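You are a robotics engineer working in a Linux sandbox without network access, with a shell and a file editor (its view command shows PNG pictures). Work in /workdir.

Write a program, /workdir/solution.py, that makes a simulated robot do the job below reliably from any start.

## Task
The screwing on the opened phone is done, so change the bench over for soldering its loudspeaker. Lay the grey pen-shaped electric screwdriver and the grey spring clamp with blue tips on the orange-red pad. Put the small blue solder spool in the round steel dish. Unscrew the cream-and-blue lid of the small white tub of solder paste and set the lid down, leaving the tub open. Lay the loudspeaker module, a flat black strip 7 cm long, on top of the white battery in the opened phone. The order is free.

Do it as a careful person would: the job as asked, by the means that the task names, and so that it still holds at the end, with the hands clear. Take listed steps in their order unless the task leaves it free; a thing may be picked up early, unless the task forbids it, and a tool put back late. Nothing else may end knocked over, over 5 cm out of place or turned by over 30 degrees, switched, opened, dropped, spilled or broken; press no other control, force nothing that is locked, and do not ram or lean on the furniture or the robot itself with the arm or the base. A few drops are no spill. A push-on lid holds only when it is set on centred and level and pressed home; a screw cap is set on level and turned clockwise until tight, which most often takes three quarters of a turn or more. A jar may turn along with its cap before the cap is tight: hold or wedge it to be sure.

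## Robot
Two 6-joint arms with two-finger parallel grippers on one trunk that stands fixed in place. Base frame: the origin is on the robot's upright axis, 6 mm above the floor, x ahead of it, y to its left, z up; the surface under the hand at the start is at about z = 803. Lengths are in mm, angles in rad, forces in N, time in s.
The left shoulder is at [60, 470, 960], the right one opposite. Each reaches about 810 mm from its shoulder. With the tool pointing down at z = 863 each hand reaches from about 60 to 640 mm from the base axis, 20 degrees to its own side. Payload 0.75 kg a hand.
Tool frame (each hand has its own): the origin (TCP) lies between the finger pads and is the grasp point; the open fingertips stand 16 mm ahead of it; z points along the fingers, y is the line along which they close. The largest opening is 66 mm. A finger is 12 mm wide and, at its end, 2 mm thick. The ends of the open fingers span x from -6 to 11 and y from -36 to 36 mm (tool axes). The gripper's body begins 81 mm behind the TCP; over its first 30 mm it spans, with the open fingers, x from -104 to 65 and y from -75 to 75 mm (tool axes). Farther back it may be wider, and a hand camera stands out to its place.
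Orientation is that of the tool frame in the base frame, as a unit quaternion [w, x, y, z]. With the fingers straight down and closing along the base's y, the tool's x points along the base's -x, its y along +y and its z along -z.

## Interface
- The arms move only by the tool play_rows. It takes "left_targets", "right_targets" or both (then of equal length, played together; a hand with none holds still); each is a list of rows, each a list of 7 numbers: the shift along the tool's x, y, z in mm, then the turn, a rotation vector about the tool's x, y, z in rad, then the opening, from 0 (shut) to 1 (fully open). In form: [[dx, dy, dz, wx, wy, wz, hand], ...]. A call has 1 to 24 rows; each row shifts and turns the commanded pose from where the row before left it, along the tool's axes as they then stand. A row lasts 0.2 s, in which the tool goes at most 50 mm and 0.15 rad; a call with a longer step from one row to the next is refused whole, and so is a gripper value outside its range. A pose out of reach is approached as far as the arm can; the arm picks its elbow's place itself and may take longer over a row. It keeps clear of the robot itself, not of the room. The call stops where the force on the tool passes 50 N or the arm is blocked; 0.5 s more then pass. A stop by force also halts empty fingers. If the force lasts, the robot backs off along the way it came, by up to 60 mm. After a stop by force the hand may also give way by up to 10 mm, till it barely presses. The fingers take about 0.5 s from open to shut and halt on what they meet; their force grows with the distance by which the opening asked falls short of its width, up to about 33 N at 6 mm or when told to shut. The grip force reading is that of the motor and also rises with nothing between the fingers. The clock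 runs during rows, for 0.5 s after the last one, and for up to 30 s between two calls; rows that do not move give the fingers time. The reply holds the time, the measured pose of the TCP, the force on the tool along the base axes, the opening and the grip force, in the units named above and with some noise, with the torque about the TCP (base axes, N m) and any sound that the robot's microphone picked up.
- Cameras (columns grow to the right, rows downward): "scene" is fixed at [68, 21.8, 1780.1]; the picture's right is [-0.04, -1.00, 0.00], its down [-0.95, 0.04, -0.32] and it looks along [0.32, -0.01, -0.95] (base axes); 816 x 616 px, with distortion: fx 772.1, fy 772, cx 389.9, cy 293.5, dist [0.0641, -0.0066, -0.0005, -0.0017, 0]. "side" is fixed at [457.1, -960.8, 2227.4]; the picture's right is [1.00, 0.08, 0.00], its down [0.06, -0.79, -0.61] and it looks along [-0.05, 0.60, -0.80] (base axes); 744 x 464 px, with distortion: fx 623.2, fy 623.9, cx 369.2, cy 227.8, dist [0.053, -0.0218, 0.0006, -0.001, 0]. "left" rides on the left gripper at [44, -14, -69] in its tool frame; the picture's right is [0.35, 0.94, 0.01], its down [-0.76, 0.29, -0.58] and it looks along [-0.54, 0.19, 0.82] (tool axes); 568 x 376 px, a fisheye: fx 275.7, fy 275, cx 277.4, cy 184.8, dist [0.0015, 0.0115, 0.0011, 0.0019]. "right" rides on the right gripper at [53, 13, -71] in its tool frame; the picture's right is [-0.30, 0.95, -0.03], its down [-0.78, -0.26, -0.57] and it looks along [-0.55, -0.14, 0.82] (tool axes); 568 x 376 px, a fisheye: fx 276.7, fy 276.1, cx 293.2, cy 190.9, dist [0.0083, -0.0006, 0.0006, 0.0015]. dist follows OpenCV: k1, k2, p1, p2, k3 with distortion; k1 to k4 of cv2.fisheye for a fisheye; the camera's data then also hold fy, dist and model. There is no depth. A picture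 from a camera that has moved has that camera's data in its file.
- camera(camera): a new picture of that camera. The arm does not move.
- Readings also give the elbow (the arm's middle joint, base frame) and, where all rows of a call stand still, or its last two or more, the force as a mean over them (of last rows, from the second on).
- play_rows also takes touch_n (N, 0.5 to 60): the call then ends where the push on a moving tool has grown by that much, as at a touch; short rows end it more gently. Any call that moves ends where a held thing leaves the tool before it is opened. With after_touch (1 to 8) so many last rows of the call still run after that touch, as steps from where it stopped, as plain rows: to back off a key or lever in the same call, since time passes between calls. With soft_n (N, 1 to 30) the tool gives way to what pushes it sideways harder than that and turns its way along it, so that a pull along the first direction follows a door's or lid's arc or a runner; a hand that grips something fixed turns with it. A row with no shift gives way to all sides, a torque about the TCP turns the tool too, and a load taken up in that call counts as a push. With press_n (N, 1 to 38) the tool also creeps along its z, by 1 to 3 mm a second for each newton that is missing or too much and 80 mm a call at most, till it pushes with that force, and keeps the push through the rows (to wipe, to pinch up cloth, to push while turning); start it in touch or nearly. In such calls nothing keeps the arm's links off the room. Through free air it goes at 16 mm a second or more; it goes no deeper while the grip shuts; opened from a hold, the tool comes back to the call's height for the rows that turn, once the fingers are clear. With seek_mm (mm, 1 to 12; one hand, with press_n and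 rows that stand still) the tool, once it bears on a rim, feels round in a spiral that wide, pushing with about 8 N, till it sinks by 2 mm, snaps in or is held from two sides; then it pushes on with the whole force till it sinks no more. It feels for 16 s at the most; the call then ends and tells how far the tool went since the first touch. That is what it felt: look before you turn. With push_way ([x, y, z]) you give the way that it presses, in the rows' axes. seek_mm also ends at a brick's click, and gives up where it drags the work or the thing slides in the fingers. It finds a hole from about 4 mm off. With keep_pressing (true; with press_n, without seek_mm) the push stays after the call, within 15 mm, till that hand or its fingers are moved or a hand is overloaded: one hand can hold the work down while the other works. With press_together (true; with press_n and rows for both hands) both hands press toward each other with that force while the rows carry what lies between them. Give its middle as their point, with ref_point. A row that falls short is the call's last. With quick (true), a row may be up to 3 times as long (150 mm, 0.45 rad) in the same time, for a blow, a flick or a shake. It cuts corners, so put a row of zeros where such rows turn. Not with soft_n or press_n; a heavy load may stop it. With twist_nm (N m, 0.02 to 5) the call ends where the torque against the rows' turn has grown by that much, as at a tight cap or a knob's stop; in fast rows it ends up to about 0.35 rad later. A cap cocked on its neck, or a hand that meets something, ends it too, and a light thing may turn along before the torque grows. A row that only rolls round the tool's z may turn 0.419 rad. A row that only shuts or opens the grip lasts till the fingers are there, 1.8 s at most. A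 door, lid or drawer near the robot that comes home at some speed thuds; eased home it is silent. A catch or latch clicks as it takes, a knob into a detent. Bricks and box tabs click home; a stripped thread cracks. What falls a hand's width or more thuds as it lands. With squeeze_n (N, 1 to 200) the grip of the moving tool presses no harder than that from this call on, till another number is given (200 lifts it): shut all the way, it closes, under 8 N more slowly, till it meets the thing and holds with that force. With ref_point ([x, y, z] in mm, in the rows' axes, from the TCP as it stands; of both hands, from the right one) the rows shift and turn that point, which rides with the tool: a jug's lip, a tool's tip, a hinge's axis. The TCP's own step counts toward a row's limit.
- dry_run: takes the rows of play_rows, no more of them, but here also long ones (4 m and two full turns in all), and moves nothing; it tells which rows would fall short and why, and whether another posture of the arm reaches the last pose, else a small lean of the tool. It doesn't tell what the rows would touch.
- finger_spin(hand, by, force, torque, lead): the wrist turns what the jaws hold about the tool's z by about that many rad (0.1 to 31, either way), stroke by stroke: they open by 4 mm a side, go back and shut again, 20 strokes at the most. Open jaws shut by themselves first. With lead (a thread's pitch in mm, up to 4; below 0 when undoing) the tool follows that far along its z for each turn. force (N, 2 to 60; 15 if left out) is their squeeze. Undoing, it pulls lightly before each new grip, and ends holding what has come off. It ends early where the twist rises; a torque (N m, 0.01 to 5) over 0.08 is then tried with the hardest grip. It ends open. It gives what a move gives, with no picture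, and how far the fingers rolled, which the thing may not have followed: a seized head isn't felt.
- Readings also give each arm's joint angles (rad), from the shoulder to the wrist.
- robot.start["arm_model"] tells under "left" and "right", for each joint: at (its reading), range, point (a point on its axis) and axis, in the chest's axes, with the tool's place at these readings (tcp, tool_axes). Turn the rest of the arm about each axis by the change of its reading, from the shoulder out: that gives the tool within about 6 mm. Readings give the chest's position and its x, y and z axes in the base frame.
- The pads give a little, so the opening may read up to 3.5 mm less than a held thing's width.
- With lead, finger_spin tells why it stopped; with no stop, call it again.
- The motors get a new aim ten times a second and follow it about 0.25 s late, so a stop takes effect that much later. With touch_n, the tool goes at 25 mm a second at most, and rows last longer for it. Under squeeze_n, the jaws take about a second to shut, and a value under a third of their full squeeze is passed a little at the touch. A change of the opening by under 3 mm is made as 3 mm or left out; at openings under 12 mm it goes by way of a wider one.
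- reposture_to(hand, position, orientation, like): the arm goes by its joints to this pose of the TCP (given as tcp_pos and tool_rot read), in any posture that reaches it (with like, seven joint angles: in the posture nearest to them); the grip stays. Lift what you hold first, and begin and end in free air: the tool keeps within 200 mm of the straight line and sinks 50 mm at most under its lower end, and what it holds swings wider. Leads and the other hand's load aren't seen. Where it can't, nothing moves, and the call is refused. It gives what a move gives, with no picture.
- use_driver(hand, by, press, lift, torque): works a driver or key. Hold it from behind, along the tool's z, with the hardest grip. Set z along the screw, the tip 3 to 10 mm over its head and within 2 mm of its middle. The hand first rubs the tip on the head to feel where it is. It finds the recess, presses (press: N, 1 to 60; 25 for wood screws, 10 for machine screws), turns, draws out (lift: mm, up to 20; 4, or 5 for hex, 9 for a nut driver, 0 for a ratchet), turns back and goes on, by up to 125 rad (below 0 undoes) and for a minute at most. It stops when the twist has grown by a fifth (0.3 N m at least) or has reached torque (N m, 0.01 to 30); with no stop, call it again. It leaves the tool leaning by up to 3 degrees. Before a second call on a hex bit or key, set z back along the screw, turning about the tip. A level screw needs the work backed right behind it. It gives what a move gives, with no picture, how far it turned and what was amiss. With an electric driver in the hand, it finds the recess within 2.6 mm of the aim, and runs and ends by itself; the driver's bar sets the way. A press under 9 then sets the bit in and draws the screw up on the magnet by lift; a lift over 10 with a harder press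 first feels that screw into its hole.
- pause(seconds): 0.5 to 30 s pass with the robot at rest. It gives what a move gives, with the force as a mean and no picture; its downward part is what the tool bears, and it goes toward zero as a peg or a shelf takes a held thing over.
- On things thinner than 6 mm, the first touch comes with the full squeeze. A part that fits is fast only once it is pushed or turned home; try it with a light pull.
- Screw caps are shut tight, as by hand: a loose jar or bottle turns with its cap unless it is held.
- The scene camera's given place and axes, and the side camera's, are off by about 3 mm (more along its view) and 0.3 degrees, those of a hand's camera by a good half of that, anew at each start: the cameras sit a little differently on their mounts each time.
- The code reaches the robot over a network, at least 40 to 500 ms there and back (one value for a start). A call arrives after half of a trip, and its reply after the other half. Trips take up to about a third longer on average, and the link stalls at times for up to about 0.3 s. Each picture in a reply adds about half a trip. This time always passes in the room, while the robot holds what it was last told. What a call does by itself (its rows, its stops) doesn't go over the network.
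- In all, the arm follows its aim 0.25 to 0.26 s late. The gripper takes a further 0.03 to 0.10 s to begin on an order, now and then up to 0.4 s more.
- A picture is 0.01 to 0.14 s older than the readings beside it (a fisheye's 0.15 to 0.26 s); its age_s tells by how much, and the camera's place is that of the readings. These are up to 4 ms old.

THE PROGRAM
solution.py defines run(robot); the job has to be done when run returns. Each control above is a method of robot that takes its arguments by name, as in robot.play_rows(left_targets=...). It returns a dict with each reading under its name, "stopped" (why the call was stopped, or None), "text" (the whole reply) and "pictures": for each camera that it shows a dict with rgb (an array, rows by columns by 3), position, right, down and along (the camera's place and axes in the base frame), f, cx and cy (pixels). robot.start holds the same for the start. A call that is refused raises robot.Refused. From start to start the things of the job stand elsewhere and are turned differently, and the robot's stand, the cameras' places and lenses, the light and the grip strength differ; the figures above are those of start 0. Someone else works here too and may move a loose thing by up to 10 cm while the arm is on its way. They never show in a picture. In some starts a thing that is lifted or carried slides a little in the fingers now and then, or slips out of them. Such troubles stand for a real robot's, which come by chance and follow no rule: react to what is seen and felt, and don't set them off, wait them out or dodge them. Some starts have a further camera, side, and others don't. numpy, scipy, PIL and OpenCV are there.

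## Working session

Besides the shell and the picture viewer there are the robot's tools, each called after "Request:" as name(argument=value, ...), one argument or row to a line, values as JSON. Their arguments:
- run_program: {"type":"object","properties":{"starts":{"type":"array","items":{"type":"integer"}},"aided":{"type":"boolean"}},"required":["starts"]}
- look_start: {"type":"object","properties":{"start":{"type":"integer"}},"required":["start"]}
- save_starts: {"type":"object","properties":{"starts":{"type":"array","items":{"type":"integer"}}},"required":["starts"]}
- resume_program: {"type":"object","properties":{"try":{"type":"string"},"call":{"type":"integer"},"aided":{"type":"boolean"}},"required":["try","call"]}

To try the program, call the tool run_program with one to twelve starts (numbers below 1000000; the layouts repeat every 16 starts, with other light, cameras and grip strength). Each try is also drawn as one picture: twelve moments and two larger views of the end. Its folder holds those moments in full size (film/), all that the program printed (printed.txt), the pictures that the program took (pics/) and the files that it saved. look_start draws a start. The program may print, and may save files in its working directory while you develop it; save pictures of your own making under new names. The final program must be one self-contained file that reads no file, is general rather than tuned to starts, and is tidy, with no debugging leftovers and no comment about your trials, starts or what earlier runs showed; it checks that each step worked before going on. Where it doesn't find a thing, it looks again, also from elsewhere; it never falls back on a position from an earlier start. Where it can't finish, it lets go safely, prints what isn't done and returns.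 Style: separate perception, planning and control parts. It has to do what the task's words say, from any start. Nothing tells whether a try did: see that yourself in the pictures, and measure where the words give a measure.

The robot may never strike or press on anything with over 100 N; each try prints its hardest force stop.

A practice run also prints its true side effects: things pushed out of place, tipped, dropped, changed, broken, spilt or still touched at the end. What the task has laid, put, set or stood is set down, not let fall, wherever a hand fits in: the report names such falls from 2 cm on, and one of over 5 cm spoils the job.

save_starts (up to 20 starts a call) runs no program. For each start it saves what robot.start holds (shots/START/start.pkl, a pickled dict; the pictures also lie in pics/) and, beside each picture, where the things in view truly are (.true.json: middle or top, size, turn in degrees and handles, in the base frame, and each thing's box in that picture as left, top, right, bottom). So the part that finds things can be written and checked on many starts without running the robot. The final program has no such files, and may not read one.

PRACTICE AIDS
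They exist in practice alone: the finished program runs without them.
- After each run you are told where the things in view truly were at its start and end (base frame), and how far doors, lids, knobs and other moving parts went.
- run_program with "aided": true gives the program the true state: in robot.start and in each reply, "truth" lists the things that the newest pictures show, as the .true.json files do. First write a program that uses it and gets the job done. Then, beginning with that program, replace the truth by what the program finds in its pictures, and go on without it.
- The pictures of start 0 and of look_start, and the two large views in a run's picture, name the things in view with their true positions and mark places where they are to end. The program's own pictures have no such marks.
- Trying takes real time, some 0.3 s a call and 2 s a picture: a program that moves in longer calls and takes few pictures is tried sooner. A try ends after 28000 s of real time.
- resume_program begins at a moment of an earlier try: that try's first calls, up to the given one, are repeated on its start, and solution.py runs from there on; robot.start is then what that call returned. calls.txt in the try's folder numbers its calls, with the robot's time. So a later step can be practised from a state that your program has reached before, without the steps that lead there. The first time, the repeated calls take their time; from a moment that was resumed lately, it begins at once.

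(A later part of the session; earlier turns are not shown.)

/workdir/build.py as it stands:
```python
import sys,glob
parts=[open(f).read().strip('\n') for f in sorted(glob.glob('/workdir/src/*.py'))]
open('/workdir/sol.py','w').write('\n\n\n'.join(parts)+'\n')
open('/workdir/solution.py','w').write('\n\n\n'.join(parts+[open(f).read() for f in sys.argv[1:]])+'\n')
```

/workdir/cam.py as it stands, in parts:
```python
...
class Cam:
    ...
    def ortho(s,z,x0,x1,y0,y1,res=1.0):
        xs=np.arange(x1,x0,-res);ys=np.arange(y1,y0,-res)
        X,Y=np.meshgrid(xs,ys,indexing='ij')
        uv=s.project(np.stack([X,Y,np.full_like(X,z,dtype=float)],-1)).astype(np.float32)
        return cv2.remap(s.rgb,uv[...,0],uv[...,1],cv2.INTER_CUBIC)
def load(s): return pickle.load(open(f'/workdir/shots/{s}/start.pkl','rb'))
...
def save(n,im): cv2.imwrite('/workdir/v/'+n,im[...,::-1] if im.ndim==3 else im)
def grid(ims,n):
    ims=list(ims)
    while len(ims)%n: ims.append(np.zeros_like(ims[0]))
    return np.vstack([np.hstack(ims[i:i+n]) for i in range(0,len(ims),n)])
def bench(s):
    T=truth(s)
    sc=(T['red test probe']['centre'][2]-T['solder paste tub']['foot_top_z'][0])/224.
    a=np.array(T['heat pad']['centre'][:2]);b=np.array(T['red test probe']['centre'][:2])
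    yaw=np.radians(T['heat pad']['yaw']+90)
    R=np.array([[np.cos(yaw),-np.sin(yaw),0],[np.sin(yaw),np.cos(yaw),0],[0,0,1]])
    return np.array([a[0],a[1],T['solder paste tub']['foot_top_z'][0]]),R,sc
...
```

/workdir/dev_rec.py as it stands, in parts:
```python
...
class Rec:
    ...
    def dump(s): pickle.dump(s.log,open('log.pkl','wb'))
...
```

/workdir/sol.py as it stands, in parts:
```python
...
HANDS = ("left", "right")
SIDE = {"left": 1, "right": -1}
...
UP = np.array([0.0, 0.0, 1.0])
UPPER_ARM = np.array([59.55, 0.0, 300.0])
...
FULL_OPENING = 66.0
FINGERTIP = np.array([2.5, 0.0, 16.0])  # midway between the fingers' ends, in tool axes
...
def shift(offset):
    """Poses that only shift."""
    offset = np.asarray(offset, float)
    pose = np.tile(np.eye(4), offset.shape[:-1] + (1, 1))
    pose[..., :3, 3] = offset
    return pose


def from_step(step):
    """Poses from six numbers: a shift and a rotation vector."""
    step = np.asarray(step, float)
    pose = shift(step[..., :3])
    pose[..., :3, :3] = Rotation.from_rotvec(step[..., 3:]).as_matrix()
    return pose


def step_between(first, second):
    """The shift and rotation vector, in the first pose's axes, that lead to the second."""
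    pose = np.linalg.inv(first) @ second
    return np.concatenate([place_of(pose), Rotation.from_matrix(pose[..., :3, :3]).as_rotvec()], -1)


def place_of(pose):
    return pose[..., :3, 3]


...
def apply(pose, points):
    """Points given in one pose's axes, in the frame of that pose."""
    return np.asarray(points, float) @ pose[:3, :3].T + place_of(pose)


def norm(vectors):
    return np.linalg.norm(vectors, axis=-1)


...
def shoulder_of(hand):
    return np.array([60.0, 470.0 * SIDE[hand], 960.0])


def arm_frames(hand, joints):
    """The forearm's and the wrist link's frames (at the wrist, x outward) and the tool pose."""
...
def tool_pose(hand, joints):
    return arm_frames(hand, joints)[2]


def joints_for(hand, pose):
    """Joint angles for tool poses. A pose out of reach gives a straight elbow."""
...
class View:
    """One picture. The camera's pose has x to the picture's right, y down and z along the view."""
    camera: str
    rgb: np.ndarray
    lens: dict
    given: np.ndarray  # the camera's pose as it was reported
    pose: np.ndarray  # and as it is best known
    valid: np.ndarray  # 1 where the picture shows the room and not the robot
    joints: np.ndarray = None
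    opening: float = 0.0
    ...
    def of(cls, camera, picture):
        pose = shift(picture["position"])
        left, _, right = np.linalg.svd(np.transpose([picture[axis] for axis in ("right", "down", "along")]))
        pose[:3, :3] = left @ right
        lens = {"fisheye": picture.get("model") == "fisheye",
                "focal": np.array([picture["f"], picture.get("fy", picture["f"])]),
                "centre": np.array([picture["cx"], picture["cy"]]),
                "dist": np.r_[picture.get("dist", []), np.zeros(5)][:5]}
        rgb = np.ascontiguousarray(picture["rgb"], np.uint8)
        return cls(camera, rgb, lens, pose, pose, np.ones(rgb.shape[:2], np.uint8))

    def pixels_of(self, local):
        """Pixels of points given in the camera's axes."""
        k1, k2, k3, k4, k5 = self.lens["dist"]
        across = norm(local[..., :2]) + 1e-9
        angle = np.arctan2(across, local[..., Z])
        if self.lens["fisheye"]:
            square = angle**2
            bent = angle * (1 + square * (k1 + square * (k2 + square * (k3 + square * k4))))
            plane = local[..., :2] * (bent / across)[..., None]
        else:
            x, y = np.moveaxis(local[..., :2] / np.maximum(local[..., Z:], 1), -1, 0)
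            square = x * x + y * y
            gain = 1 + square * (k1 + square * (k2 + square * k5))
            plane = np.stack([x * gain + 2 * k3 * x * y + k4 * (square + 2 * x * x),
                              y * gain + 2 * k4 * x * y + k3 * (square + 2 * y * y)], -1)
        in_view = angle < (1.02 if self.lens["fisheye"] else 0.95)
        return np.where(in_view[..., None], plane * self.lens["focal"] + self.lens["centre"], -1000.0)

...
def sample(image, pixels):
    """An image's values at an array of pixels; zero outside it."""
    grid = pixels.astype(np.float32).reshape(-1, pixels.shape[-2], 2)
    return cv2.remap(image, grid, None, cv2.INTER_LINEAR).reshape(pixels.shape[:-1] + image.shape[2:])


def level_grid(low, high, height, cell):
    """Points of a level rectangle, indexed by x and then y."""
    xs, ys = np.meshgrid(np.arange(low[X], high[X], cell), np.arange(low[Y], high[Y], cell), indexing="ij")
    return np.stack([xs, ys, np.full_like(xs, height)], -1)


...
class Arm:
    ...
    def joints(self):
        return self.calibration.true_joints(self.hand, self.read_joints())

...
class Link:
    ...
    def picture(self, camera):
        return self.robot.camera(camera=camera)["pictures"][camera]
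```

View /workdir/v/h.jpg

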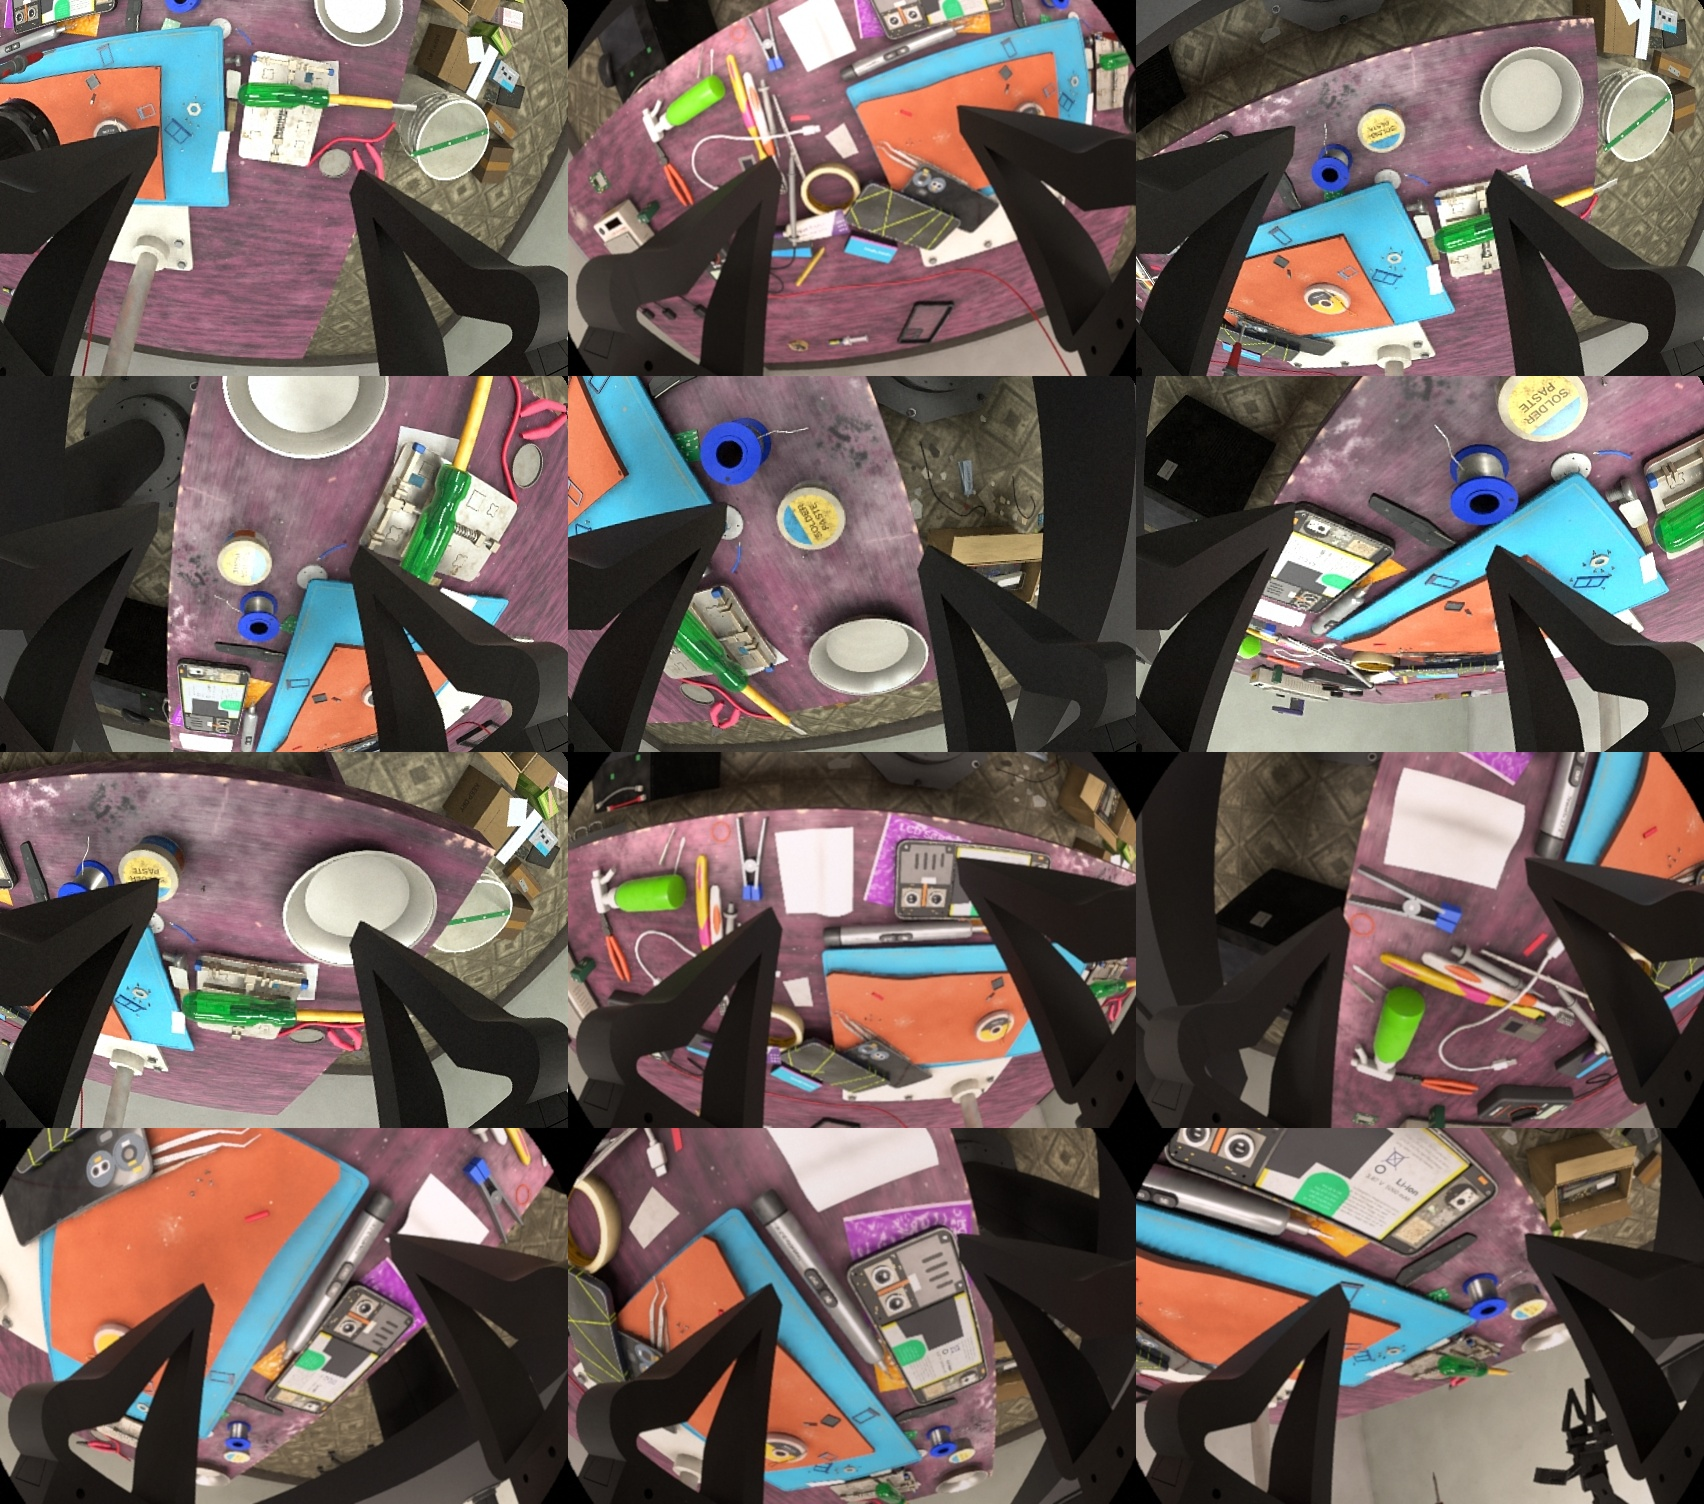

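View /workdir/runs/005_start2/pics/004_scene.png

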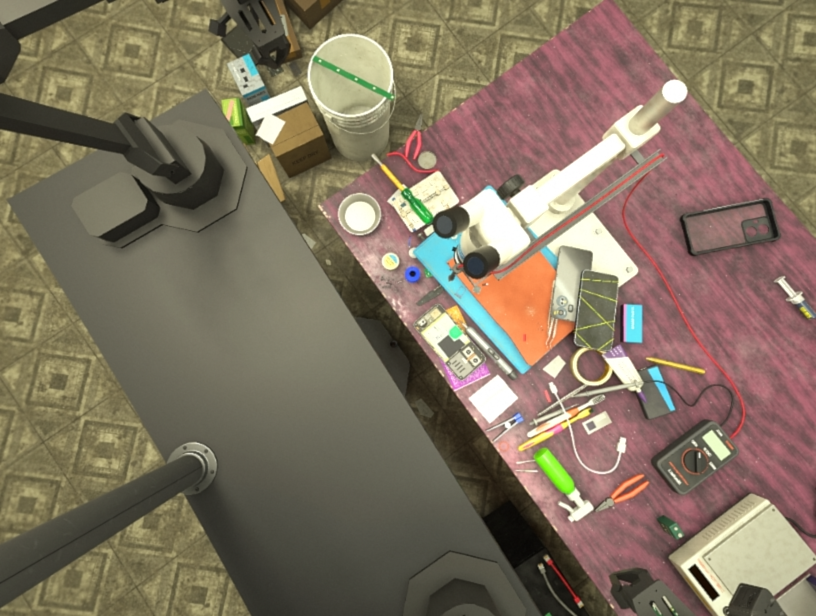

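```bash
cd /workdir && wc -l t[1-7].py && grep -l matchTemplate t*.py | head -1 | xargs cat; python3 - <<'E'
import cam,numpy as np,cv2
ims=[]
for s in range(20):
    d=cam.load(s);c=cam.Cam(d['pictures']['scene']);o,R,sc=cam.bench(s)
    ims.append(c.ortho(o[2]+10,o[0]-260,o[0]+180,o[1]-300,o[1]+420,2.0))
cam.save('h.jpg',cam.grid(ims,5))
E
```

```text
  17 t1.py
  10 t2.py
   6 t3.py
  11 t4.py
  32 t5.py
  19 t6.py
  53 t7.py
 148 total
from cam import *
from kin import *
import copy,sys
from scipy.optimize import least_squares
np.set_printoptions(suppress=True,linewidth=200,precision=1)
def shifted(c,x):
    d=copy.copy(c);d.pos=c.pos+x[:3];d.R=c.R@rot(x[3:]/1000).T;return d
def sample(c,P,img):
    uv=c.project(P).astype(np.float32);return cv2.remap(img,uv[...,0],uv[...,1],cv2.INTER_LINEAR)
def feat(im):
    a=np.log(im.astype(np.float32)+12);return cv2.GaussianBlur(a,(0,0),1)-cv2.GaussianBlur(a,(0,0),5)
def inbox(P,t,m=0):
    a=np.radians(t['yaw']);d=P[...,:2]-t['centre'][:2]
    return (abs(d@[np.cos(a),np.sin(a)])<t['size'][0]/2+m)&(abs(d@[-np.sin(a),np.cos(a)])<t['size'][1]/2+m)
D=[];ims=[]
for s in [0,6,2]:
  L=pickle.load(open(f'runs/003_start{s}/log.pkl','rb'));T=truth(s);o,_,sc=bench(s);b=T['phone battery']['centre']
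  S=Cam(L[2][2]['pictures']['scene'])
  X,Y=np.meshgrid(np.arange(b[0]+300,b[0]-70,-1.),np.arange(b[1]+420,b[1]-400,-1.),indexing='ij');P=np.stack([X,Y,X*0+o[2]+8],-1)
  im=sample(S,P,S.rgb).astype(float)
  mat=(im[...,2]>1.4*im[...,0])&(im[...,1]>1.3*im[...,0]);pad=(im[...,0]>1.7*im[...,2])&(im[...,0]>150)
  H=np.zeros(X.shape);dl=lambda m:cv2.dilate(cv2.morphologyEx(m.astype(np.uint8),cv2.MORPH_OPEN,np.ones((9,9))),np.ones((5,5)))>0
  H[dl(mat)]=10*sc;H[dl(pad)]=13*sc
  ph=dict(T['phone battery']);ph['size']=[171*sc,80*sc];ph['centre']=np.array(ph['centre'])+[0,-13,0];H[inbox(P,ph,2)]=11*sc
  P[...,2]=o[2]+cv2.GaussianBlur(H,(0,0),1.5)
  A=sample(S,P,S.rgb);FA=feat(A)
  for n,k,r in L[3:]:
    if n=='play_rows': last=r;continue
    h=k['camera'];c0=Cam(r['pictures'][h]);x=np.zeros(6)
    valid=cv2.erode((cv2.blur(c0.rgb.max(2),(15,15))>40).astype(np.uint8),np.ones((9,9)))
    for it,(w,sr) in enumerate([(20,22),(14,7),(10,3),(10,2)]):
        c=shifted(c0,x);B=sample(c,P,cv2.GaussianBlur(c.rgb,(0,0),.8));FB=feat(B);V=sample(c,P,valid)
        Q=[];U=[]
        for i in range(w+sr,X.shape[0]-w-sr,12):
          for j in range(w+sr,X.shape[1]-w-sr,12):
            if V[i-w:i+w+1,j-w:j+w+1].mean()<.95 or np.hypot(*(P[i,j,:2]-c.pos[:2]))>1.3*(c.pos[2]-o[2]): continue
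            m=cv2.matchTemplate(FA[i-w-sr:i+w+sr+1,j-w-sr:j+w+sr+1],FB[i-w:i+w+1,j-w:j+w+1],cv2.TM_CCOEFF_NORMED)
            a,bb=np.unravel_index(m.argmax(),m.shape)
            if m[a,bb]<.55 or min(a,bb)==0 or max(a,bb)==2*sr: continue
            da=.5*(m[a-1,bb]-m[a+1,bb])/(m[a-1,bb]+m[a+1,bb]-2*m[a,bb]);db=.5*(m[a,bb-1]-m[a,bb+1])/(m[a,bb-1]+m[a,bb+1]-2*m[a,bb])
            Q.append(P[i,j]-[a-sr+da,bb-sr+db,0]);U.append(c.R@(P[i,j]-c.pos))
        Q=np.array(Q);U=np.array(U)
        def res(x):
            c=shifted(c0,x);d=U@c.R;hit=c.pos+d*((Q[:,2]-c.pos[2])/d[:,2])[:,None]
            return np.r_[(hit-Q)[:,:2].ravel(),x[:3]/30,x[3:]/200]
        f=least_squares(res,x,loss='cauchy',f_scale=[3,1,.5,.4][it]);x=f.x
    c=shifted(c0,x);p=np.array(last[h+'_tcp_pos']);R=q2R(last[h+'_tool_rot']);dR=rot(x[3:]/1000)
    pt=c.pos+dR@(p-c0.pos);q=ik(h,p,R);dq=ik(h,pt,dR@R)-q
    D.append((s,h,q,dq))
    D[-1]+=(f"{s} {h[0]} n{len(Q)} med{np.median(abs(f.fun)):.2f} tcp {pt-p} deg {np.degrees(x[3:]/1000)} dq {(dq*1000).round()} q {q}",)
    if s==0: ims.append((A//2+B//2)[100:])
for d in sorted(D,key=lambda d:d[:2]): print(d[-1])
save('h.jpg',grid(ims[:6],2))
```

View /workdir/v/h.jpg

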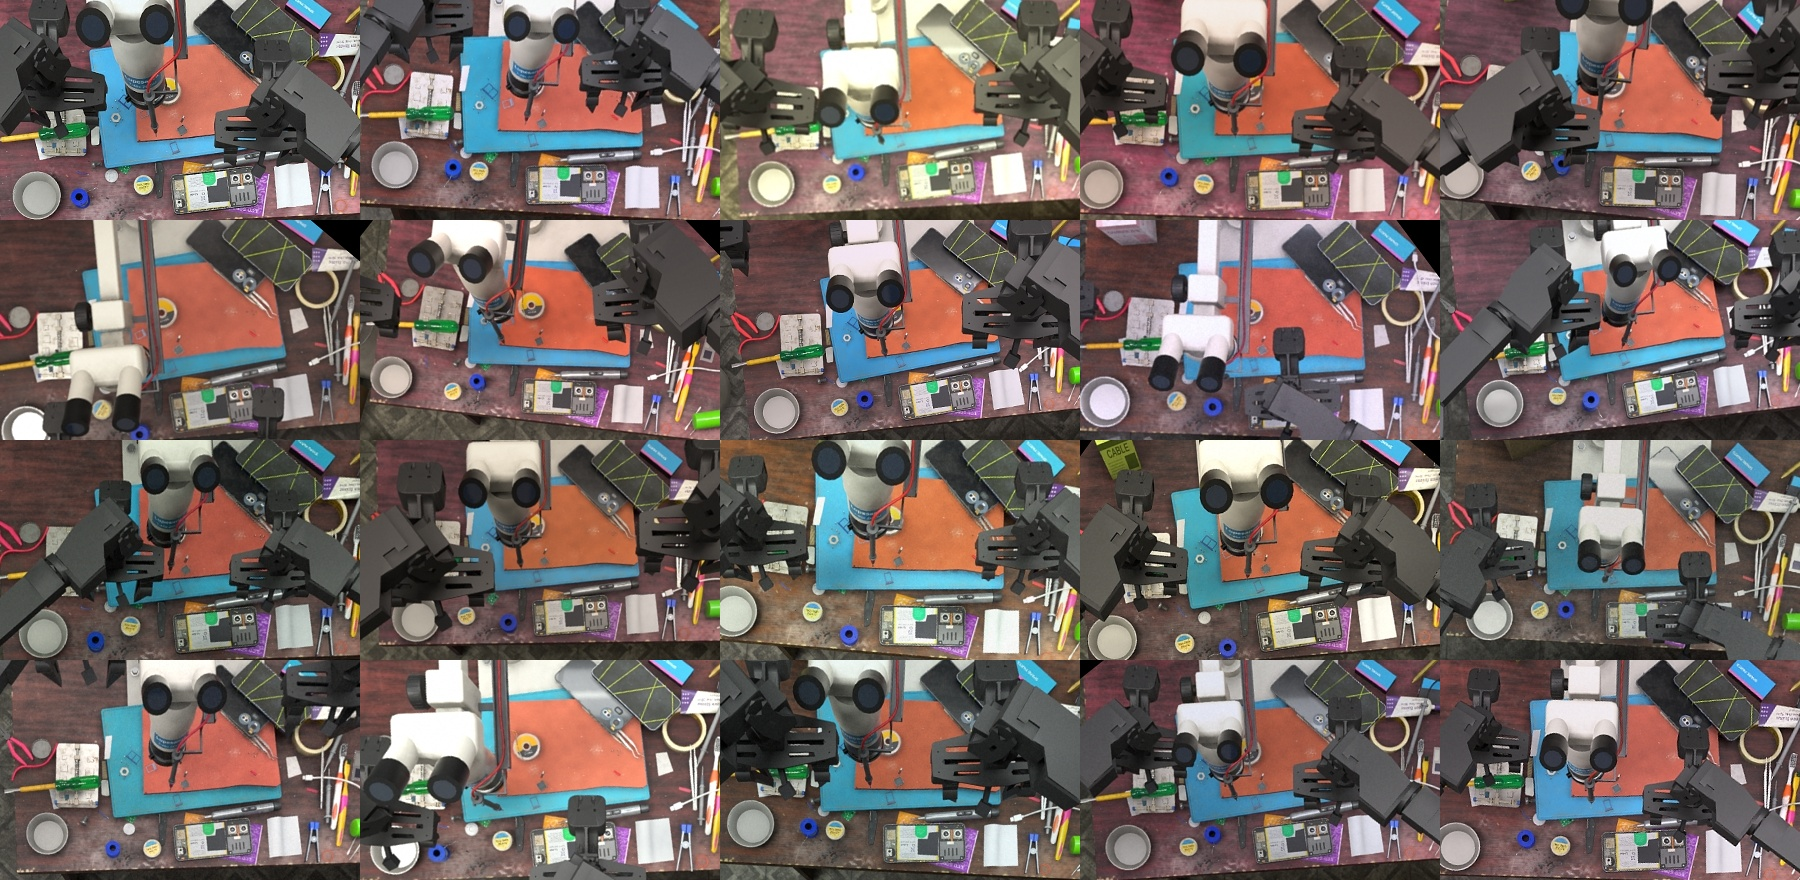

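```bash
cd /workdir && cat > src/b_views.py <<'E'
# =============================================================================
# Perception: pictures, and where the cameras and hands truly are
# =============================================================================

# Corners of one finger in tool axes, with y counted outward from its pad.
FINGER_CORNERS = np.array([(7.8, 0.5, 16), (-2.1, 0.5, 16), (7.8, 2.3, 16), (-2.1, 2.3, 16),
                           (20.5, 7.1, -45), (-24.7, 7.1, -45), (20.5, 27.8, -45), (-24.7, 27.8, -45),
                           (20.5, 7.1, -70), (-24.7, 7.1, -70)])
# Stretches of its outline as the hand's camera sees it: two corners, and shares of the way between them.
FINGER_OUTLINE = ((6, 2, 0.45, 0.95), (0, 1, 0.25, 0.75), (1, 5, 0.05, 0.55))
FISHEYE_FIELD = 1.02


def finger_corners(opening):
    return [(FINGER_CORNERS + [0, opening / 2, 0]) * [1, side, 1] for side in (1, -1)]


@dataclass(eq=False)
class View:
    """One picture. The camera's pose has x to the picture's right, y down and z along the view."""
    camera: str
    rgb: np.ndarray
    lens: dict
    given: np.ndarray  # the camera's pose as it was reported
    pose: np.ndarray  # and as it is best known
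    valid: np.ndarray  # 1 where the picture shows the bench and nothing in front of it
    joints: np.ndarray = None  # as read, if the camera rides on a hand
    opening: float = 0.0

    @classmethod
    def of(cls, camera, picture, joints=None, opening=0.0):
        pose = shift(picture["position"])
        left, _, right = np.linalg.svd(np.transpose([picture[axis] for axis in ("right", "down", "along")]))
        pose[:3, :3] = left @ right
        lens = {"fisheye": picture.get("model") == "fisheye",
                "focal": np.array([picture["f"], picture.get("fy", picture["f"])]),
                "centre": np.array([picture["cx"], picture["cy"]]),
                "dist": np.r_[picture.get("dist", []), np.zeros(5)][:5]}
        rgb = np.ascontiguousarray(picture["rgb"], np.uint8)
        off_axis = norm((np.indices(rgb.shape[1::-1]).T - lens["centre"]) / lens["focal"])
        valid = np.ascontiguousarray(off_axis < (FISHEYE_FIELD if lens["fisheye"] else np.inf), np.uint8)
        return cls(camera, rgb, lens, pose, pose, valid, joints, opening)

    def pixels_of(self, local):
        """Pixels of points given in the camera's axes."""
        k1, k2, k3, k4, k5 = self.lens["dist"]
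        if self.lens["fisheye"]:
            across = np.hypot(local[..., X], local[..., Y]) + 1e-9
            angle = np.arctan2(across, local[..., Z])
            square = np.minimum(angle**2, 1.5)
            bent = angle * (1 + square * (k1 + square * (k2 + square * (k3 + square * k4))))
            plane = local[..., :2] * (bent / across)[..., None]
        else:
            x, y = np.moveaxis(local[..., :2] / np.maximum(local[..., Z:], 1), -1, 0)
            square = np.minimum(x * x + y * y, 2)
            gain = 1 + square * (k1 + square * (k2 + square * k5))
            plane = np.stack([x * gain + 2 * k3 * x * y + k4 * (square + 2 * x * x),
                              y * gain + 2 * k4 * x * y + k3 * (square + 2 * y * y)], -1)
        return plane * self.lens["focal"] + self.lens["centre"]

    def project(self, points):
        return self.pixels_of((points - place_of(self.pose)) @ self.pose[:3, :3])

    def pixel_size(self, point):
        return norm(point - place_of(self.pose)) / self.lens["focal"][0]

    def hide(self, corners):
        """Mask what a convex body covers, given by its corners in the camera's axes."""
        edges = np.linspace(corners[:, None], corners[None], 7).reshape(-1, 3)
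        hull = cv2.convexHull(np.clip(self.pixels_of(edges), -3000, 3000).astype(np.int32))
        cv2.fillConvexPoly(self.valid, hull, 0)
        cv2.polylines(self.valid, [hull], True, 0, 12 if self.lens["fisheye"] else 3)

    def from_above(self, grid):
        """The logarithm of the colours at a level grid's points, and which of them are seen."""
        cell = norm(grid[0, 1] - grid[0, 0])
        blur = 0.4 * cell / self.pixel_size(grid[::8, ::8]).min()
        pixels = self.project(grid)
        colours = sample(cv2.GaussianBlur(self.rgb.astype(np.float32), (0, 0), blur), pixels)
        return np.log(colours + 12), sample(self.valid, pixels)


def sample(image, pixels):
    """An image's values at an array of pixels; zero outside it."""
    grid = pixels.astype(np.float32).reshape(-1, pixels.shape[-2], 2)
    return cv2.remap(image, grid, None, cv2.INTER_LINEAR).reshape(pixels.shape[:-1] + image.shape[2:])


def level_grid(low, high, height, cell):
    """Points of a level rectangle, indexed by x and then y."""
    xs, ys = np.meshgrid(np.arange(low[X], high[X], cell), np.arange(low[Y], high[Y], cell), indexing="ij")
    return np.stack([xs, ys, np.full_like(xs, height)], -1)


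BENCH_AREA = ((190.0, -560.0), (780.0, 560.0))
PATCH = 10  # half the width of a matched patch, in cells


def well_seen(view, grid):
    """Which points of a grid a view shows from not too flat an angle."""
    rays = place_of(view.pose) - grid
    return (sample(view.valid, view.project(grid)) > 0) & (rays[..., Z] > 0.55 * norm(rays))


def shared_area(first, second, height):
    grid = level_grid(*BENCH_AREA, height, 12.0)
    return grid[well_seen(first, grid) & well_seen(second, grid)]


def texture(view, grid):
    """The fine detail of a view from above, and where a whole patch of it is seen."""
    colours, seen = view.from_above(grid)
    weight = seen[..., None].astype(np.float32)
    mean = cv2.GaussianBlur(colours * weight, (0, 0), 3.5) / (cv2.GaussianBlur(weight, (0, 0), 3.5)[..., None] + 1e-6)
    detail = cv2.GaussianBlur((colours - mean) * weight, (0, 0), 0.8)
    return detail, cv2.blur(seen.astype(np.float32), (2 * PATCH + 1,) * 2) > 0.9


def match_views(first, second, height, coarseness, reach):
    """Patches of a level that two views share, sought within reach cells of where they should be.

    Each row holds the rays to a patch in the two cameras' axes, and the cell size.
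    """
    area = shared_area(first, second, height)
    if len(area) < 12:
        return np.zeros((0, 7))
    cell = coarseness * np.percentile(np.maximum(first.pixel_size(area), second.pixel_size(area)), 30)
    border = PATCH + reach + 1
    grid = level_grid(area.min(0) - (border + 2) * cell, area.max(0) + (border + 2) * cell, height, cell)
    (one, whole), (other, other_whole) = texture(first, grid), texture(second, grid)
    usable = np.pad((whole & well_seen(first, grid))[border:-border, border:-border], border) & other_whole
    corners = cv2.goodFeaturesToTrack(one.sum(-1), 220, 0.0005, 8, mask=usable.astype(np.uint8), blockSize=7)
    rows = []
    for j, i in [] if corners is None else corners[:, 0].astype(int):
        fit = cv2.matchTemplate(other[i - border:i + border + 1, j - border:j + border + 1],
                                one[i - PATCH:i + PATCH + 1, j - PATCH:j + PATCH + 1], cv2.TM_CCORR_NORMED)
        a, b = np.unravel_index(fit.argmax(), fit.shape)
        if fit[a, b] < 0.62 or min(a, b) == 0 or max(a, b) == len(fit) - 1:
            continue
        top = fit[a - 1:a + 2, b - 1:b + 2].astype(float)
        skew = (top[0, 0] + top[2, 2] - top[0, 2] - top[2, 0]) / 4
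        bend = np.array([[top[:, 1] @ [1, -2, 1], skew], [skew, top[1] @ [1, -2, 1]]])
        if np.linalg.eigvalsh(bend)[1] < -0.035:
            moved = [a - reach - 1, b - reach - 1] - np.linalg.solve(bend, [top[2, 1] - top[0, 1], top[1, 2] - top[1, 0]]) / 2
            rows.append([*grid[i, j], *(grid[i, j] + cell * np.r_[moved, 0]), cell])
    rows = np.reshape(rows, (-1, 7))
    for view, points in ((first, rows[:, :3]), (second, rows[:, 3:6])):
        points[:] = apply(np.linalg.inv(view.pose), points)
    return rows


def meeting_points(first, second, rays):
    """Where pairs of rays from two arrays of camera poses meet.

    Gives the points, how far the rays miss each other, and how fast they part with height.
    """
    ways = [np.einsum("nij,nj->ni", pose[:, :3, :3], ray) for pose, ray in ((first, rays[:, :3]), (second, rays[:, 3:6]))]
    slopes = [way / way[:, Z:] for way in ways]
    feet = [place_of(pose) - slope * place_of(pose)[:, Z:] for pose, slope in zip((first, second), slopes)]
    gap, parting = feet[1] - feet[0], slopes[1] - slopes[0] + 1e-9
    rate = norm(parting)
    heights = -(gap * parting).sum(-1) / rate**2
    return feet[0] + slopes[0] * heights[:, None], np.cross(gap, parting)[:, Z] / rate, rate


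def finger_shift(views, mount):
    """How far a hand's camera sits from its given place, from the outline of the open fingers."""
    grey = np.mean([np.log(view.rgb.mean(-1) + 8) for view in views], 0).astype(np.float32)

    def outline(moved):
        pixels, normals = [], []
        for side, corners in zip((1, -1), finger_corners(np.mean([view.opening for view in views]))):
            for a, b, start, end in FINGER_OUTLINE:
                points = corners[a] + np.linspace(start, end, 8)[:, None] * (corners[b] - corners[a])
                pixels.append(views[0].pixels_of(apply(np.linalg.inv(mount), points - moved)))
                along = np.gradient(pixels[-1], axis=0)
                normals.append(along[:, ::-1] * [-side, side] / norm(along)[:, None])
        return np.vstack(pixels), np.vstack(normals)

    moved, across = np.zeros(3), np.arange(-14, 14.1, 0.25)
    for _ in range(3):
        pixels, normals = outline(moved)
        rise = ndimage.gaussian_filter1d(sample(grey, pixels[:, None] + across[:, None] * normals[:, None]), 3, order=1)
        edges = pixels + across[rise.argmax(1), None] * normals
        moved = least_squares(lambda by: np.r_[((outline(by)[0] - edges) * normals).sum(1), by / 6], moved, loss="soft_l1").x
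    return moved


# The likely size of each unknown error.
ARM_ERRORS = np.array([0.02, 0.02, 0.02, 0.06, 0.06, 0.06,  # the joints' offsets
                       0.01, 0.01, 0.01, 0.01,  # their sag under the arm's weight
                       0.4, 0.4, 0.4, 0.003, 0.003, 0.003])  # the camera's mount
FIXED_CAMERA_ERRORS = np.array([3, 3, 6, 0.005, 0.005, 0.005])
SINGLE_VIEW_ERRORS = np.array([0.7, 0.7, 0.7, 0.004, 0.004, 0.004])


def joint_errors(hand, joints, errors):
    """By how much the true joint angles differ from the read ones."""
    forearm, wrist, tool = arm_frames(hand, joints)
    reach = norm((place_of(wrist) + 60 * tool[..., :3, Z] - shoulder_of(hand))[..., :2])
    elbow = UPPER_ARM[X] * np.cos(joints[..., 1]) + UPPER_ARM[Z] * np.sin(joints[..., 1])
    hanging = np.cross(tool[..., :3, Z], -UP)
    loads = np.stack([reach / 400 - 1, (reach - elbow) / 300 - 1, -SIDE[hand] * (hanging * forearm[..., :3, X]).sum(-1),
                      (hanging * wrist[..., :3, Y]).sum(-1)], -1)
    return errors[:6] + (loads * errors[6:10]) @ np.eye(6)[1:5]


class Calibration:
    """The true poses of cameras and hands, and the bench's height, fitted to all views so far."""

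    def __init__(self, height):
        self.height = height
        self.views, self.matches = [], {}
        self.errors = {hand: np.zeros(len(ARM_ERRORS)) for hand in HANDS}  # also by camera and by view
        self.likely = {hand: ARM_ERRORS for hand in HANDS}
        self.mounts = {}
        self.points = np.zeros((0, 3))

    def true_joints(self, hand, read):
        return read + joint_errors(hand, read, self.errors[hand])

    def read_joints(self, hand, true):
        return true - joint_errors(hand, true - self.errors[hand][:6], self.errors[hand])

    def pose_of(self, view, shared, own):
        if view.camera not in HANDS:
            return view.given @ from_step(shared)
        tool = tool_pose(view.camera, view.joints + joint_errors(view.camera, view.joints, shared))
        about_tips = shift(FINGERTIP) @ from_step(shared[10:] + own) @ shift(-FINGERTIP)
        return tool @ about_tips @ self.mounts[view.camera]

    def add(self, view):
        """Take in a view, match it with those that share most with it, and fit everything anew."""
        self.views.append(view)
        for key, likely in ((view.camera, FIXED_CAMERA_ERRORS), (view, SINGLE_VIEW_ERRORS)):
            self.errors.setdefault(key, np.zeros(6))
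            self.likely.setdefault(key, likely)
        if view.camera in HANDS:
            self.find_mount(view.camera)
            for corners in finger_corners(view.opening):
                view.hide(apply(np.linalg.inv(self.mounts[view.camera]), corners))
        view.pose = self.pose_of(view, self.errors[view.camera], self.errors[view])
        if view.camera not in HANDS:
            return
        earlier = sum(other.camera == view.camera for other in self.views) - 1
        fixed = {other.camera: other for other in self.views[::-1] if other.camera not in HANDS}
        moving = sorted((other for other in self.views[:-1] if other.camera in HANDS), key=lambda other: -np.sum(
            np.maximum(*(each.pixel_size(shared_area(view, other, self.height)) for each in (view, other)))**-2.0))
        partners = [*fixed.values(), *moving[:3]]
        if earlier < 3:
            for reach in (26, 8) if earlier == 0 else (12,):
                for other in partners:
                    self.matches[view, other] = match_views(view, other, self.height + 5, 2.0 if other.camera in HANDS else 1.2, reach)
                self.adjust((reach, 6, 3, 1.5))
        for other in partners:
            self.matches[view, other] = np.vstack([match_views(view, other, self.height + above, 1.1 if other.camera in HANDS else 0.8, 4) for above in (0, 10)])
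        self.adjust((3, 1.5, 0.7, 0.5, 0.5))

    def find_mount(self, hand):
        views = [view for view in self.views if view.camera == hand]
        given = np.array([np.linalg.inv(tool_pose(hand, view.joints)) @ view.given for view in views])
        mount = given[0] @ from_step(step_between(given[0], given).mean(0))
        wide = [view for view in views if view.opening > FULL_OPENING - 1]
        self.mounts[hand] = shift(finger_shift(wide, mount)) @ mount if wide else mount

    def adjust(self, tolerances):
        """Gauss-Newton steps that make rays meet, and meet on the bench where they nearly do."""
        pairs = np.repeat([[self.views.index(view) for view in pair] for pair in self.matches],
                          [len(rays) for rays in self.matches.values()], 0)
        rays = np.vstack(list(self.matches.values()))
        if len(rays) < 10:
            return
        likely = np.concatenate([*self.likely.values(), [100.0]])
        columns = dict(zip(self.errors, np.split(np.arange(len(likely)), np.cumsum([len(each) for each in self.errors.values()]))))
        chain = np.zeros((6 * len(self.views) + 1, len(likely)))
        chain[-1, -1] = 1
        for index, view in enumerate(self.views):
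            both = np.r_[self.errors[view.camera], self.errors[view]]
            poses = np.array([self.pose_of(view, each[:-6], each[-6:]) for each in [both, *(both + 1e-5 * np.eye(len(both)))]])
            chain[6 * index:6 * index + 6, np.r_[columns[view.camera], columns[view]]] = step_between(poses[0], poses[1:]).T / 1e-5
            view.pose = poses[0]
        for tolerance in tolerances:
            poses = np.array([view.pose for view in self.views])
            points, misses, rates = meeting_points(poses[pairs[:, 0]], poses[pairs[:, 1]], rays)
            sharp = (np.abs(misses) < tolerance * rays[:, 6]) & (rays[:, 6] < 5 * rates)
            if tolerance <= 1.5 and sharp.sum() > 30:
                self.height = lowest_level(points[sharp, Z], self.height)
            slopes = []
            for step in 1e-5 * np.eye(12).reshape(12, 2, 6):
                moved = meeting_points(*((poses @ from_step(step[k]))[pairs[:, k]] for k in (0, 1)), rays)
                slopes.append(np.r_[moved[1] - misses, (moved[0][:, Z] - self.height) * moved[2] - (points[:, Z] - self.height) * rates] / 1e-5)
            slopes.append(np.r_[0 * rates, -rates])
            where = np.tile(np.c_[(6 * pairs[..., None] + np.arange(6)).reshape(-1, 12), np.full(len(rays), len(chain) - 1)], (2, 1))
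            residuals, cells = np.r_[misses, (points[:, Z] - self.height) * rates], np.tile(rays[:, 6], 2)
            off = np.r_[misses**2, (residuals.reshape(2, -1)**2).sum(0)] / (tolerance * cells)**2
            weights = 1 / (1 + off) / (tolerance * cells)
            jacobian = sparse.csr_matrix(((np.transpose(slopes) * weights[:, None]).ravel(), where.ravel(), np.arange(0, where.size + 1, 13)), (len(weights), len(chain)))
            now = np.concatenate([*self.errors.values(), [0]])
            step = np.linalg.solve(chain.T @ (jacobian.T @ jacobian) @ chain + np.diag(likely**-2),
                                   -chain.T @ (jacobian.T @ (weights * residuals)) - now / likely**2)
            self.errors = {key: (now + step)[at] for key, at in columns.items()}
            self.height += step[-1]
            for view in self.views:
                view.pose = self.pose_of(view, self.errors[view.camera], self.errors[view])
        self.points = points[sharp]
        self.stats = (pairs, points, misses, rates, rays[:, 6])


def lowest_level(heights, guess):
    """The lowest height at which many points lie."""
    levels = guess + np.arange(-40, 40, 0.25)
    crowd = np.exp(-0.5 * ((heights - levels[:, None]) / 1.2)**2).sum(1)
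    return levels[np.argmax((crowd > 0.4 * crowd.max()) & (crowd == ndimage.maximum_filter1d(crowd, 17)))]
E
python3 build.py && cat > t11.py <<'E'
from sol import *
import pickle,cam,sys,time
np.set_printoptions(suppress=True,linewidth=200,precision=1)
def views(s,run='005'):
    L=pickle.load(open(f'runs/{run}_start{s}/log.pkl','rb'));out=[]
    for n,k,r in L:
        if 'left_tcp_pos' in r: last=r
        for c,p in r['pictures'].items():
            if c in HANDS:
                T=tool_pose(c,np.delete(last[c+'_joint angles'],2));T[:3,3]=last[c+'_tcp_pos']
                out.append(View.of(c,p,joints_for(c,T),last[c+'_gripper_width']))
            else: out.append(View.of(c,p))
    return out
def calib(s,verbose=False):
    V=views(s);z=cam.bench(s)[0][2];C=Calibration(z+8)
    C.add([v for v in V if v.camera=='scene'][1])
    for v in V:
        if v.camera in HANDS:
            t=time.time();C.add(v)
            if verbose: print(v.camera[0],[len(r) for (a,b),r in C.matches.items() if a is v],round(C.height-z,1),C.errors[v.camera][:10]*1000,round(time.time()-t,1))
    return C,z
if __name__=='__main__':
  for s in map(int,sys.argv[1:]):
    C,z=calib(s,len(sys.argv)==2);pickle.dump(C,open(f'v/cal{s}.pkl','wb'))
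    pairs,P,m,r,c=C.stats
    print(s,'dz',round(C.height-z,1),'miss',np.percentile(abs(m/c),[50,80])*10,'own rms',np.sqrt(np.mean([C.errors[v]**2 for v in C.views[1:]],0))*[1,1,1,1e3,1e3,1e3],'scene',C.errors['scene']*[1,1,1,1e3,1e3,1e3])
    for h in HANDS: print('  ',C.errors[h]*([1e3]*10+[1]*3+[1e3]*3))
    print('  ',np.histogram(C.points[:,2]-z,np.arange(-4.5,18))[0])
E
python3 t11.py 2
```

```text
r [227] 13.9 [-15.2  -4.6  -8.4  33.3  39.8 -11.5  -0.1   0.   -0.   -0. ] 0.8
l [125, 36] 11.6 [ 19.9 -13.7   3.5 -13.3 -17.8 -49.6  -0.2  -0.   -0.    0. ] 1.0
l [76, 62, 20] 4.2 [ 10.5  -6.6   0.7 -10.7 -13.  -59.2   3.    2.    0.2  -0. ] 0.8
l [79, 91, 121, 8] 2.2 [ 10.9  -0.6   1.3 -13.9 -15.6 -54.6   4.4   3.7  -0.1  -0. ] 1.0
l [59, 44, 86, 27] -0.5 [ 12.2   6.3  -1.4 -12.1 -21.8 -54.    3.8   2.1  -0.1   0. ] 0.8
l [28, 74, 84, 106] 0.3 [ 15.4   4.4  -0.6 -11.7 -21.4 -49.4   5.    5.8   0.2  -8.2] 0.8
l [34, 68, 70, 143] -0.1 [ 15.7   6.2  -0.7 -10.8 -23.1 -51.    2.8   7.7   2.   -8.7] 0.9
r [125, 113, 3, 3] -2.6 [-33.7  21.3  -1.4  46.5  18.8 -32.1  -1.6  -1.    0.2  -0. ] 1.0
r [76, 101, 92, 0] -0.7 [-31.2  27.6 -16.7  44.6  38.7 -27.7  -7.9  -2.8   0.1  -0.3] 0.9
r [68, 41, 109, 13] -0.2 [-30.8  30.4 -18.6  49.   38.7 -26.5  -0.1  -2.9   0.1  -0.4] 0.9
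r [66, 66, 72, 94] 0.0 [-30.2  30.2 -18.7  51.9  40.1 -29.6   0.7  -2.6  -0.1  -0.5] 0.9
r [11, 45, 3, 1] 0.7 [-25.6  29.  -18.4  50.4  38.1 -23.4  -0.4   0.1  -1.9  -5.8] 0.6
2 dz 0.7 miss [2.2 5.4] own rms [0.5 0.5 0.4 3.1 2.3 2.7] scene [-1.1 -1.5  9.  -4.  -2.3  4.3]
   [ 21.5   4.7   3.6 -10.3 -24.3 -48.6   5.6  11.2   2.   -8.8  -0.5   0.1  -0.   -0.    0.8   0.1]
   [-25.6  29.  -18.4  50.4  38.1 -23.4  -0.4   0.1  -1.9  -5.8   0.1  -0.2   0.   -0.2  -3.1  -0. ]
   [ 18  28  22  63 466 409 121  72  59  60  78  64  59  37  21  11   5   4   2   7   9   4]
```

```bash
cd /workdir && python3 t11.py 2 5 8 12 14 15; python3 - <<'E'
import pickle
L=pickle.load(open('/workdir/runs/005_start2/log.pkl','rb'))
for n,k,r in L[5:7]:
    print({a:b for a,b in r.items() if a.startswith('left')},[{a:b for a,b in p.items() if a!='rgb'} for p in r['pictures'].values()])
E
```

```text
2 dz 0.7 miss [2.2 5.4] own rms [0.5 0.5 0.4 3.1 2.3 2.7] scene [-1.1 -1.5  9.  -4.  -2.3  4.3]
   [ 21.5   4.7   3.6 -10.3 -24.3 -48.6   5.6  11.2   2.   -8.8  -0.5   0.1  -0.   -0.    0.8   0.1]
   [-25.6  29.  -18.4  50.4  38.1 -23.4  -0.4   0.1  -1.9  -5.8   0.1  -0.2   0.   -0.2  -3.1  -0. ]
   [ 18  28  22  63 466 409 121  72  59  60  78  64  59  37  21  11   5   4   2   7   9   4]
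5 dz 3.1 miss [2.5 6.5] own rms [0.7 1.  0.8 3.9 2.7 8.2] scene [-1.1 -0.4 -1.8  1.1 -9.  -4. ]
   [ 11.5  -4.   16.2 -16.5  17.4  26.    3.   -0.9  -2.   -2.7  -0.2   0.5   0.    1.2  -1.2  -0.1]
   [ 3.8 14.3 -1.6 14.4 10.8 44.1  7.8 -2.1 -1.5 -7.6  0.2 -0.5  0.1  0.8 -2.   0.2]
   [ 19  24  18  28  48  82 231 303  89  58  22  19  25  15  17  22   7   6  17  13   5   5]
8 dz 3.5 miss [2.  5.5] own rms [0.3 0.4 0.4 1.5 1.1 1.5] scene [ 0.3 -0.3  3.2  0.6  3.6  4. ]
   [  4.3  -3.1   0.3   7.1   8.1 -25.3   4.    0.1  -0.1   0.4  -0.3   0.2  -0.1   1.2  -0.    0. ]
   [ -6.   17.4   0.9  -3.7  27.5 -37.7 -10.7   2.3   0.5 -11.6  -0.2  -0.2   0.2  -0.7  -0.2  -0.1]
   [ 18  19  26  15  19  22  44 744 320  83  45  15  40  34   5  11  16  45  24  14  15   6]
12 dz 0.6 miss [1.9 5. ] own rms [0.6 0.8 0.5 2.  2.3 8.4] scene [ -1.2  -1.3   4.5 -12.3   3.7  -0.9]
   [-10.2  -6.9  13.1  57.2   6.   14.9   7.8   6.3  -0.5  -8.3  -0.4  -0.   -0.1  -1.6   0.2  -0. ]
   [ -5.8  14.4   8.1  19.5 -11.1 -22.4   9.4   2.6  -0.6  -8.8   0.1  -0.4   0.1   0.6  -2.7   0. ]
   [  13   16   57  186 1068  246  111   43   44   38   52   66   26   37   31   14    9   14   13    6    6    5]
14 dz -2.9 miss [2.2 6.1] own rms [0.5 0.3 0.6 3.1 2.5 2.8] scene [-3.5 -0.2  7.   2.7  0.7  0.4]
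   [-8.8 17.3 -6.6 36.6 -8.9 46.4  0.1  1.2 -1.3 -1.7 -0.1  0.1  0.   0.2 -0.6 -0.1]
   [  3.2  29.5 -15.3 -13.8 -16.7 -27.    3.6 -12.    0.5  -6.3  -0.2   0.2  -0.   -0.5   0.8  -0.1]
   [313 451 146  73  73  65  78  44  42  33  28  12  12  10  14  10   3   9   6  30  25   6]
15 dz -2.1 miss [2.5 6.2] own rms [0.6 1.  0.4 3.7 3.2 3.6] scene [ -5.9   0.2  10.2 -10.    2.6   4.3]
   [ 19.3  18.9   8.9 -35.1  -9.1  18.1  18.9   9.3   2.4  -1.7  -0.5   0.4  -0.2   2.3   1.7  -0.1]
   [-32.5  31.7  -9.2  95.2  19.6 -44.2  -9.    9.7  -0.5 -10.7  -0.1  -0.2   0.2  -2.5  -1.6  -0.1]
   [133 507 447 186  92  64  71 105  78  42  33  31   9  12   5   2   7   8  13   8   1   1]
{} [{'position': array([216.8, 171.6, 973.5]), 'right': array([0.1301, 0.9893, 0.0665]), 'down': array([ 0.8205, -0.145 ,  0.5531]), 'along': array([ 0.5568, -0.0174, -0.8305]), 'f': 311.0, 'cx': 280.6, 'cy': 191.7, 'fy': 310.3, 'dist': array([-0.0247,  0.0002,  0.0031,  0.0008]), 'model': 'fisheye', 'age_s': 0.163}]
{'left_tcp_pos': [293.4, 207.7, 855.9], 'left_tool_rot': [-0.002, 0.656, 0.755, -0.002], 'left_force': [1.2, -2.5, 5.6], 'left_torque': [0.37, 0.22, -0.02], 'left_gripper_width': 66.0, 'left_grip_force': 0.1, 'left_joint angles': [0.84, 0.197, 0.0, 2.046, 0.007, 0.902, -0.597], 'left_elbow': [138.0, 383.2, 1243.0], "left joints allow a turn about the tool's z of": [2.443, -3.665]} []
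```

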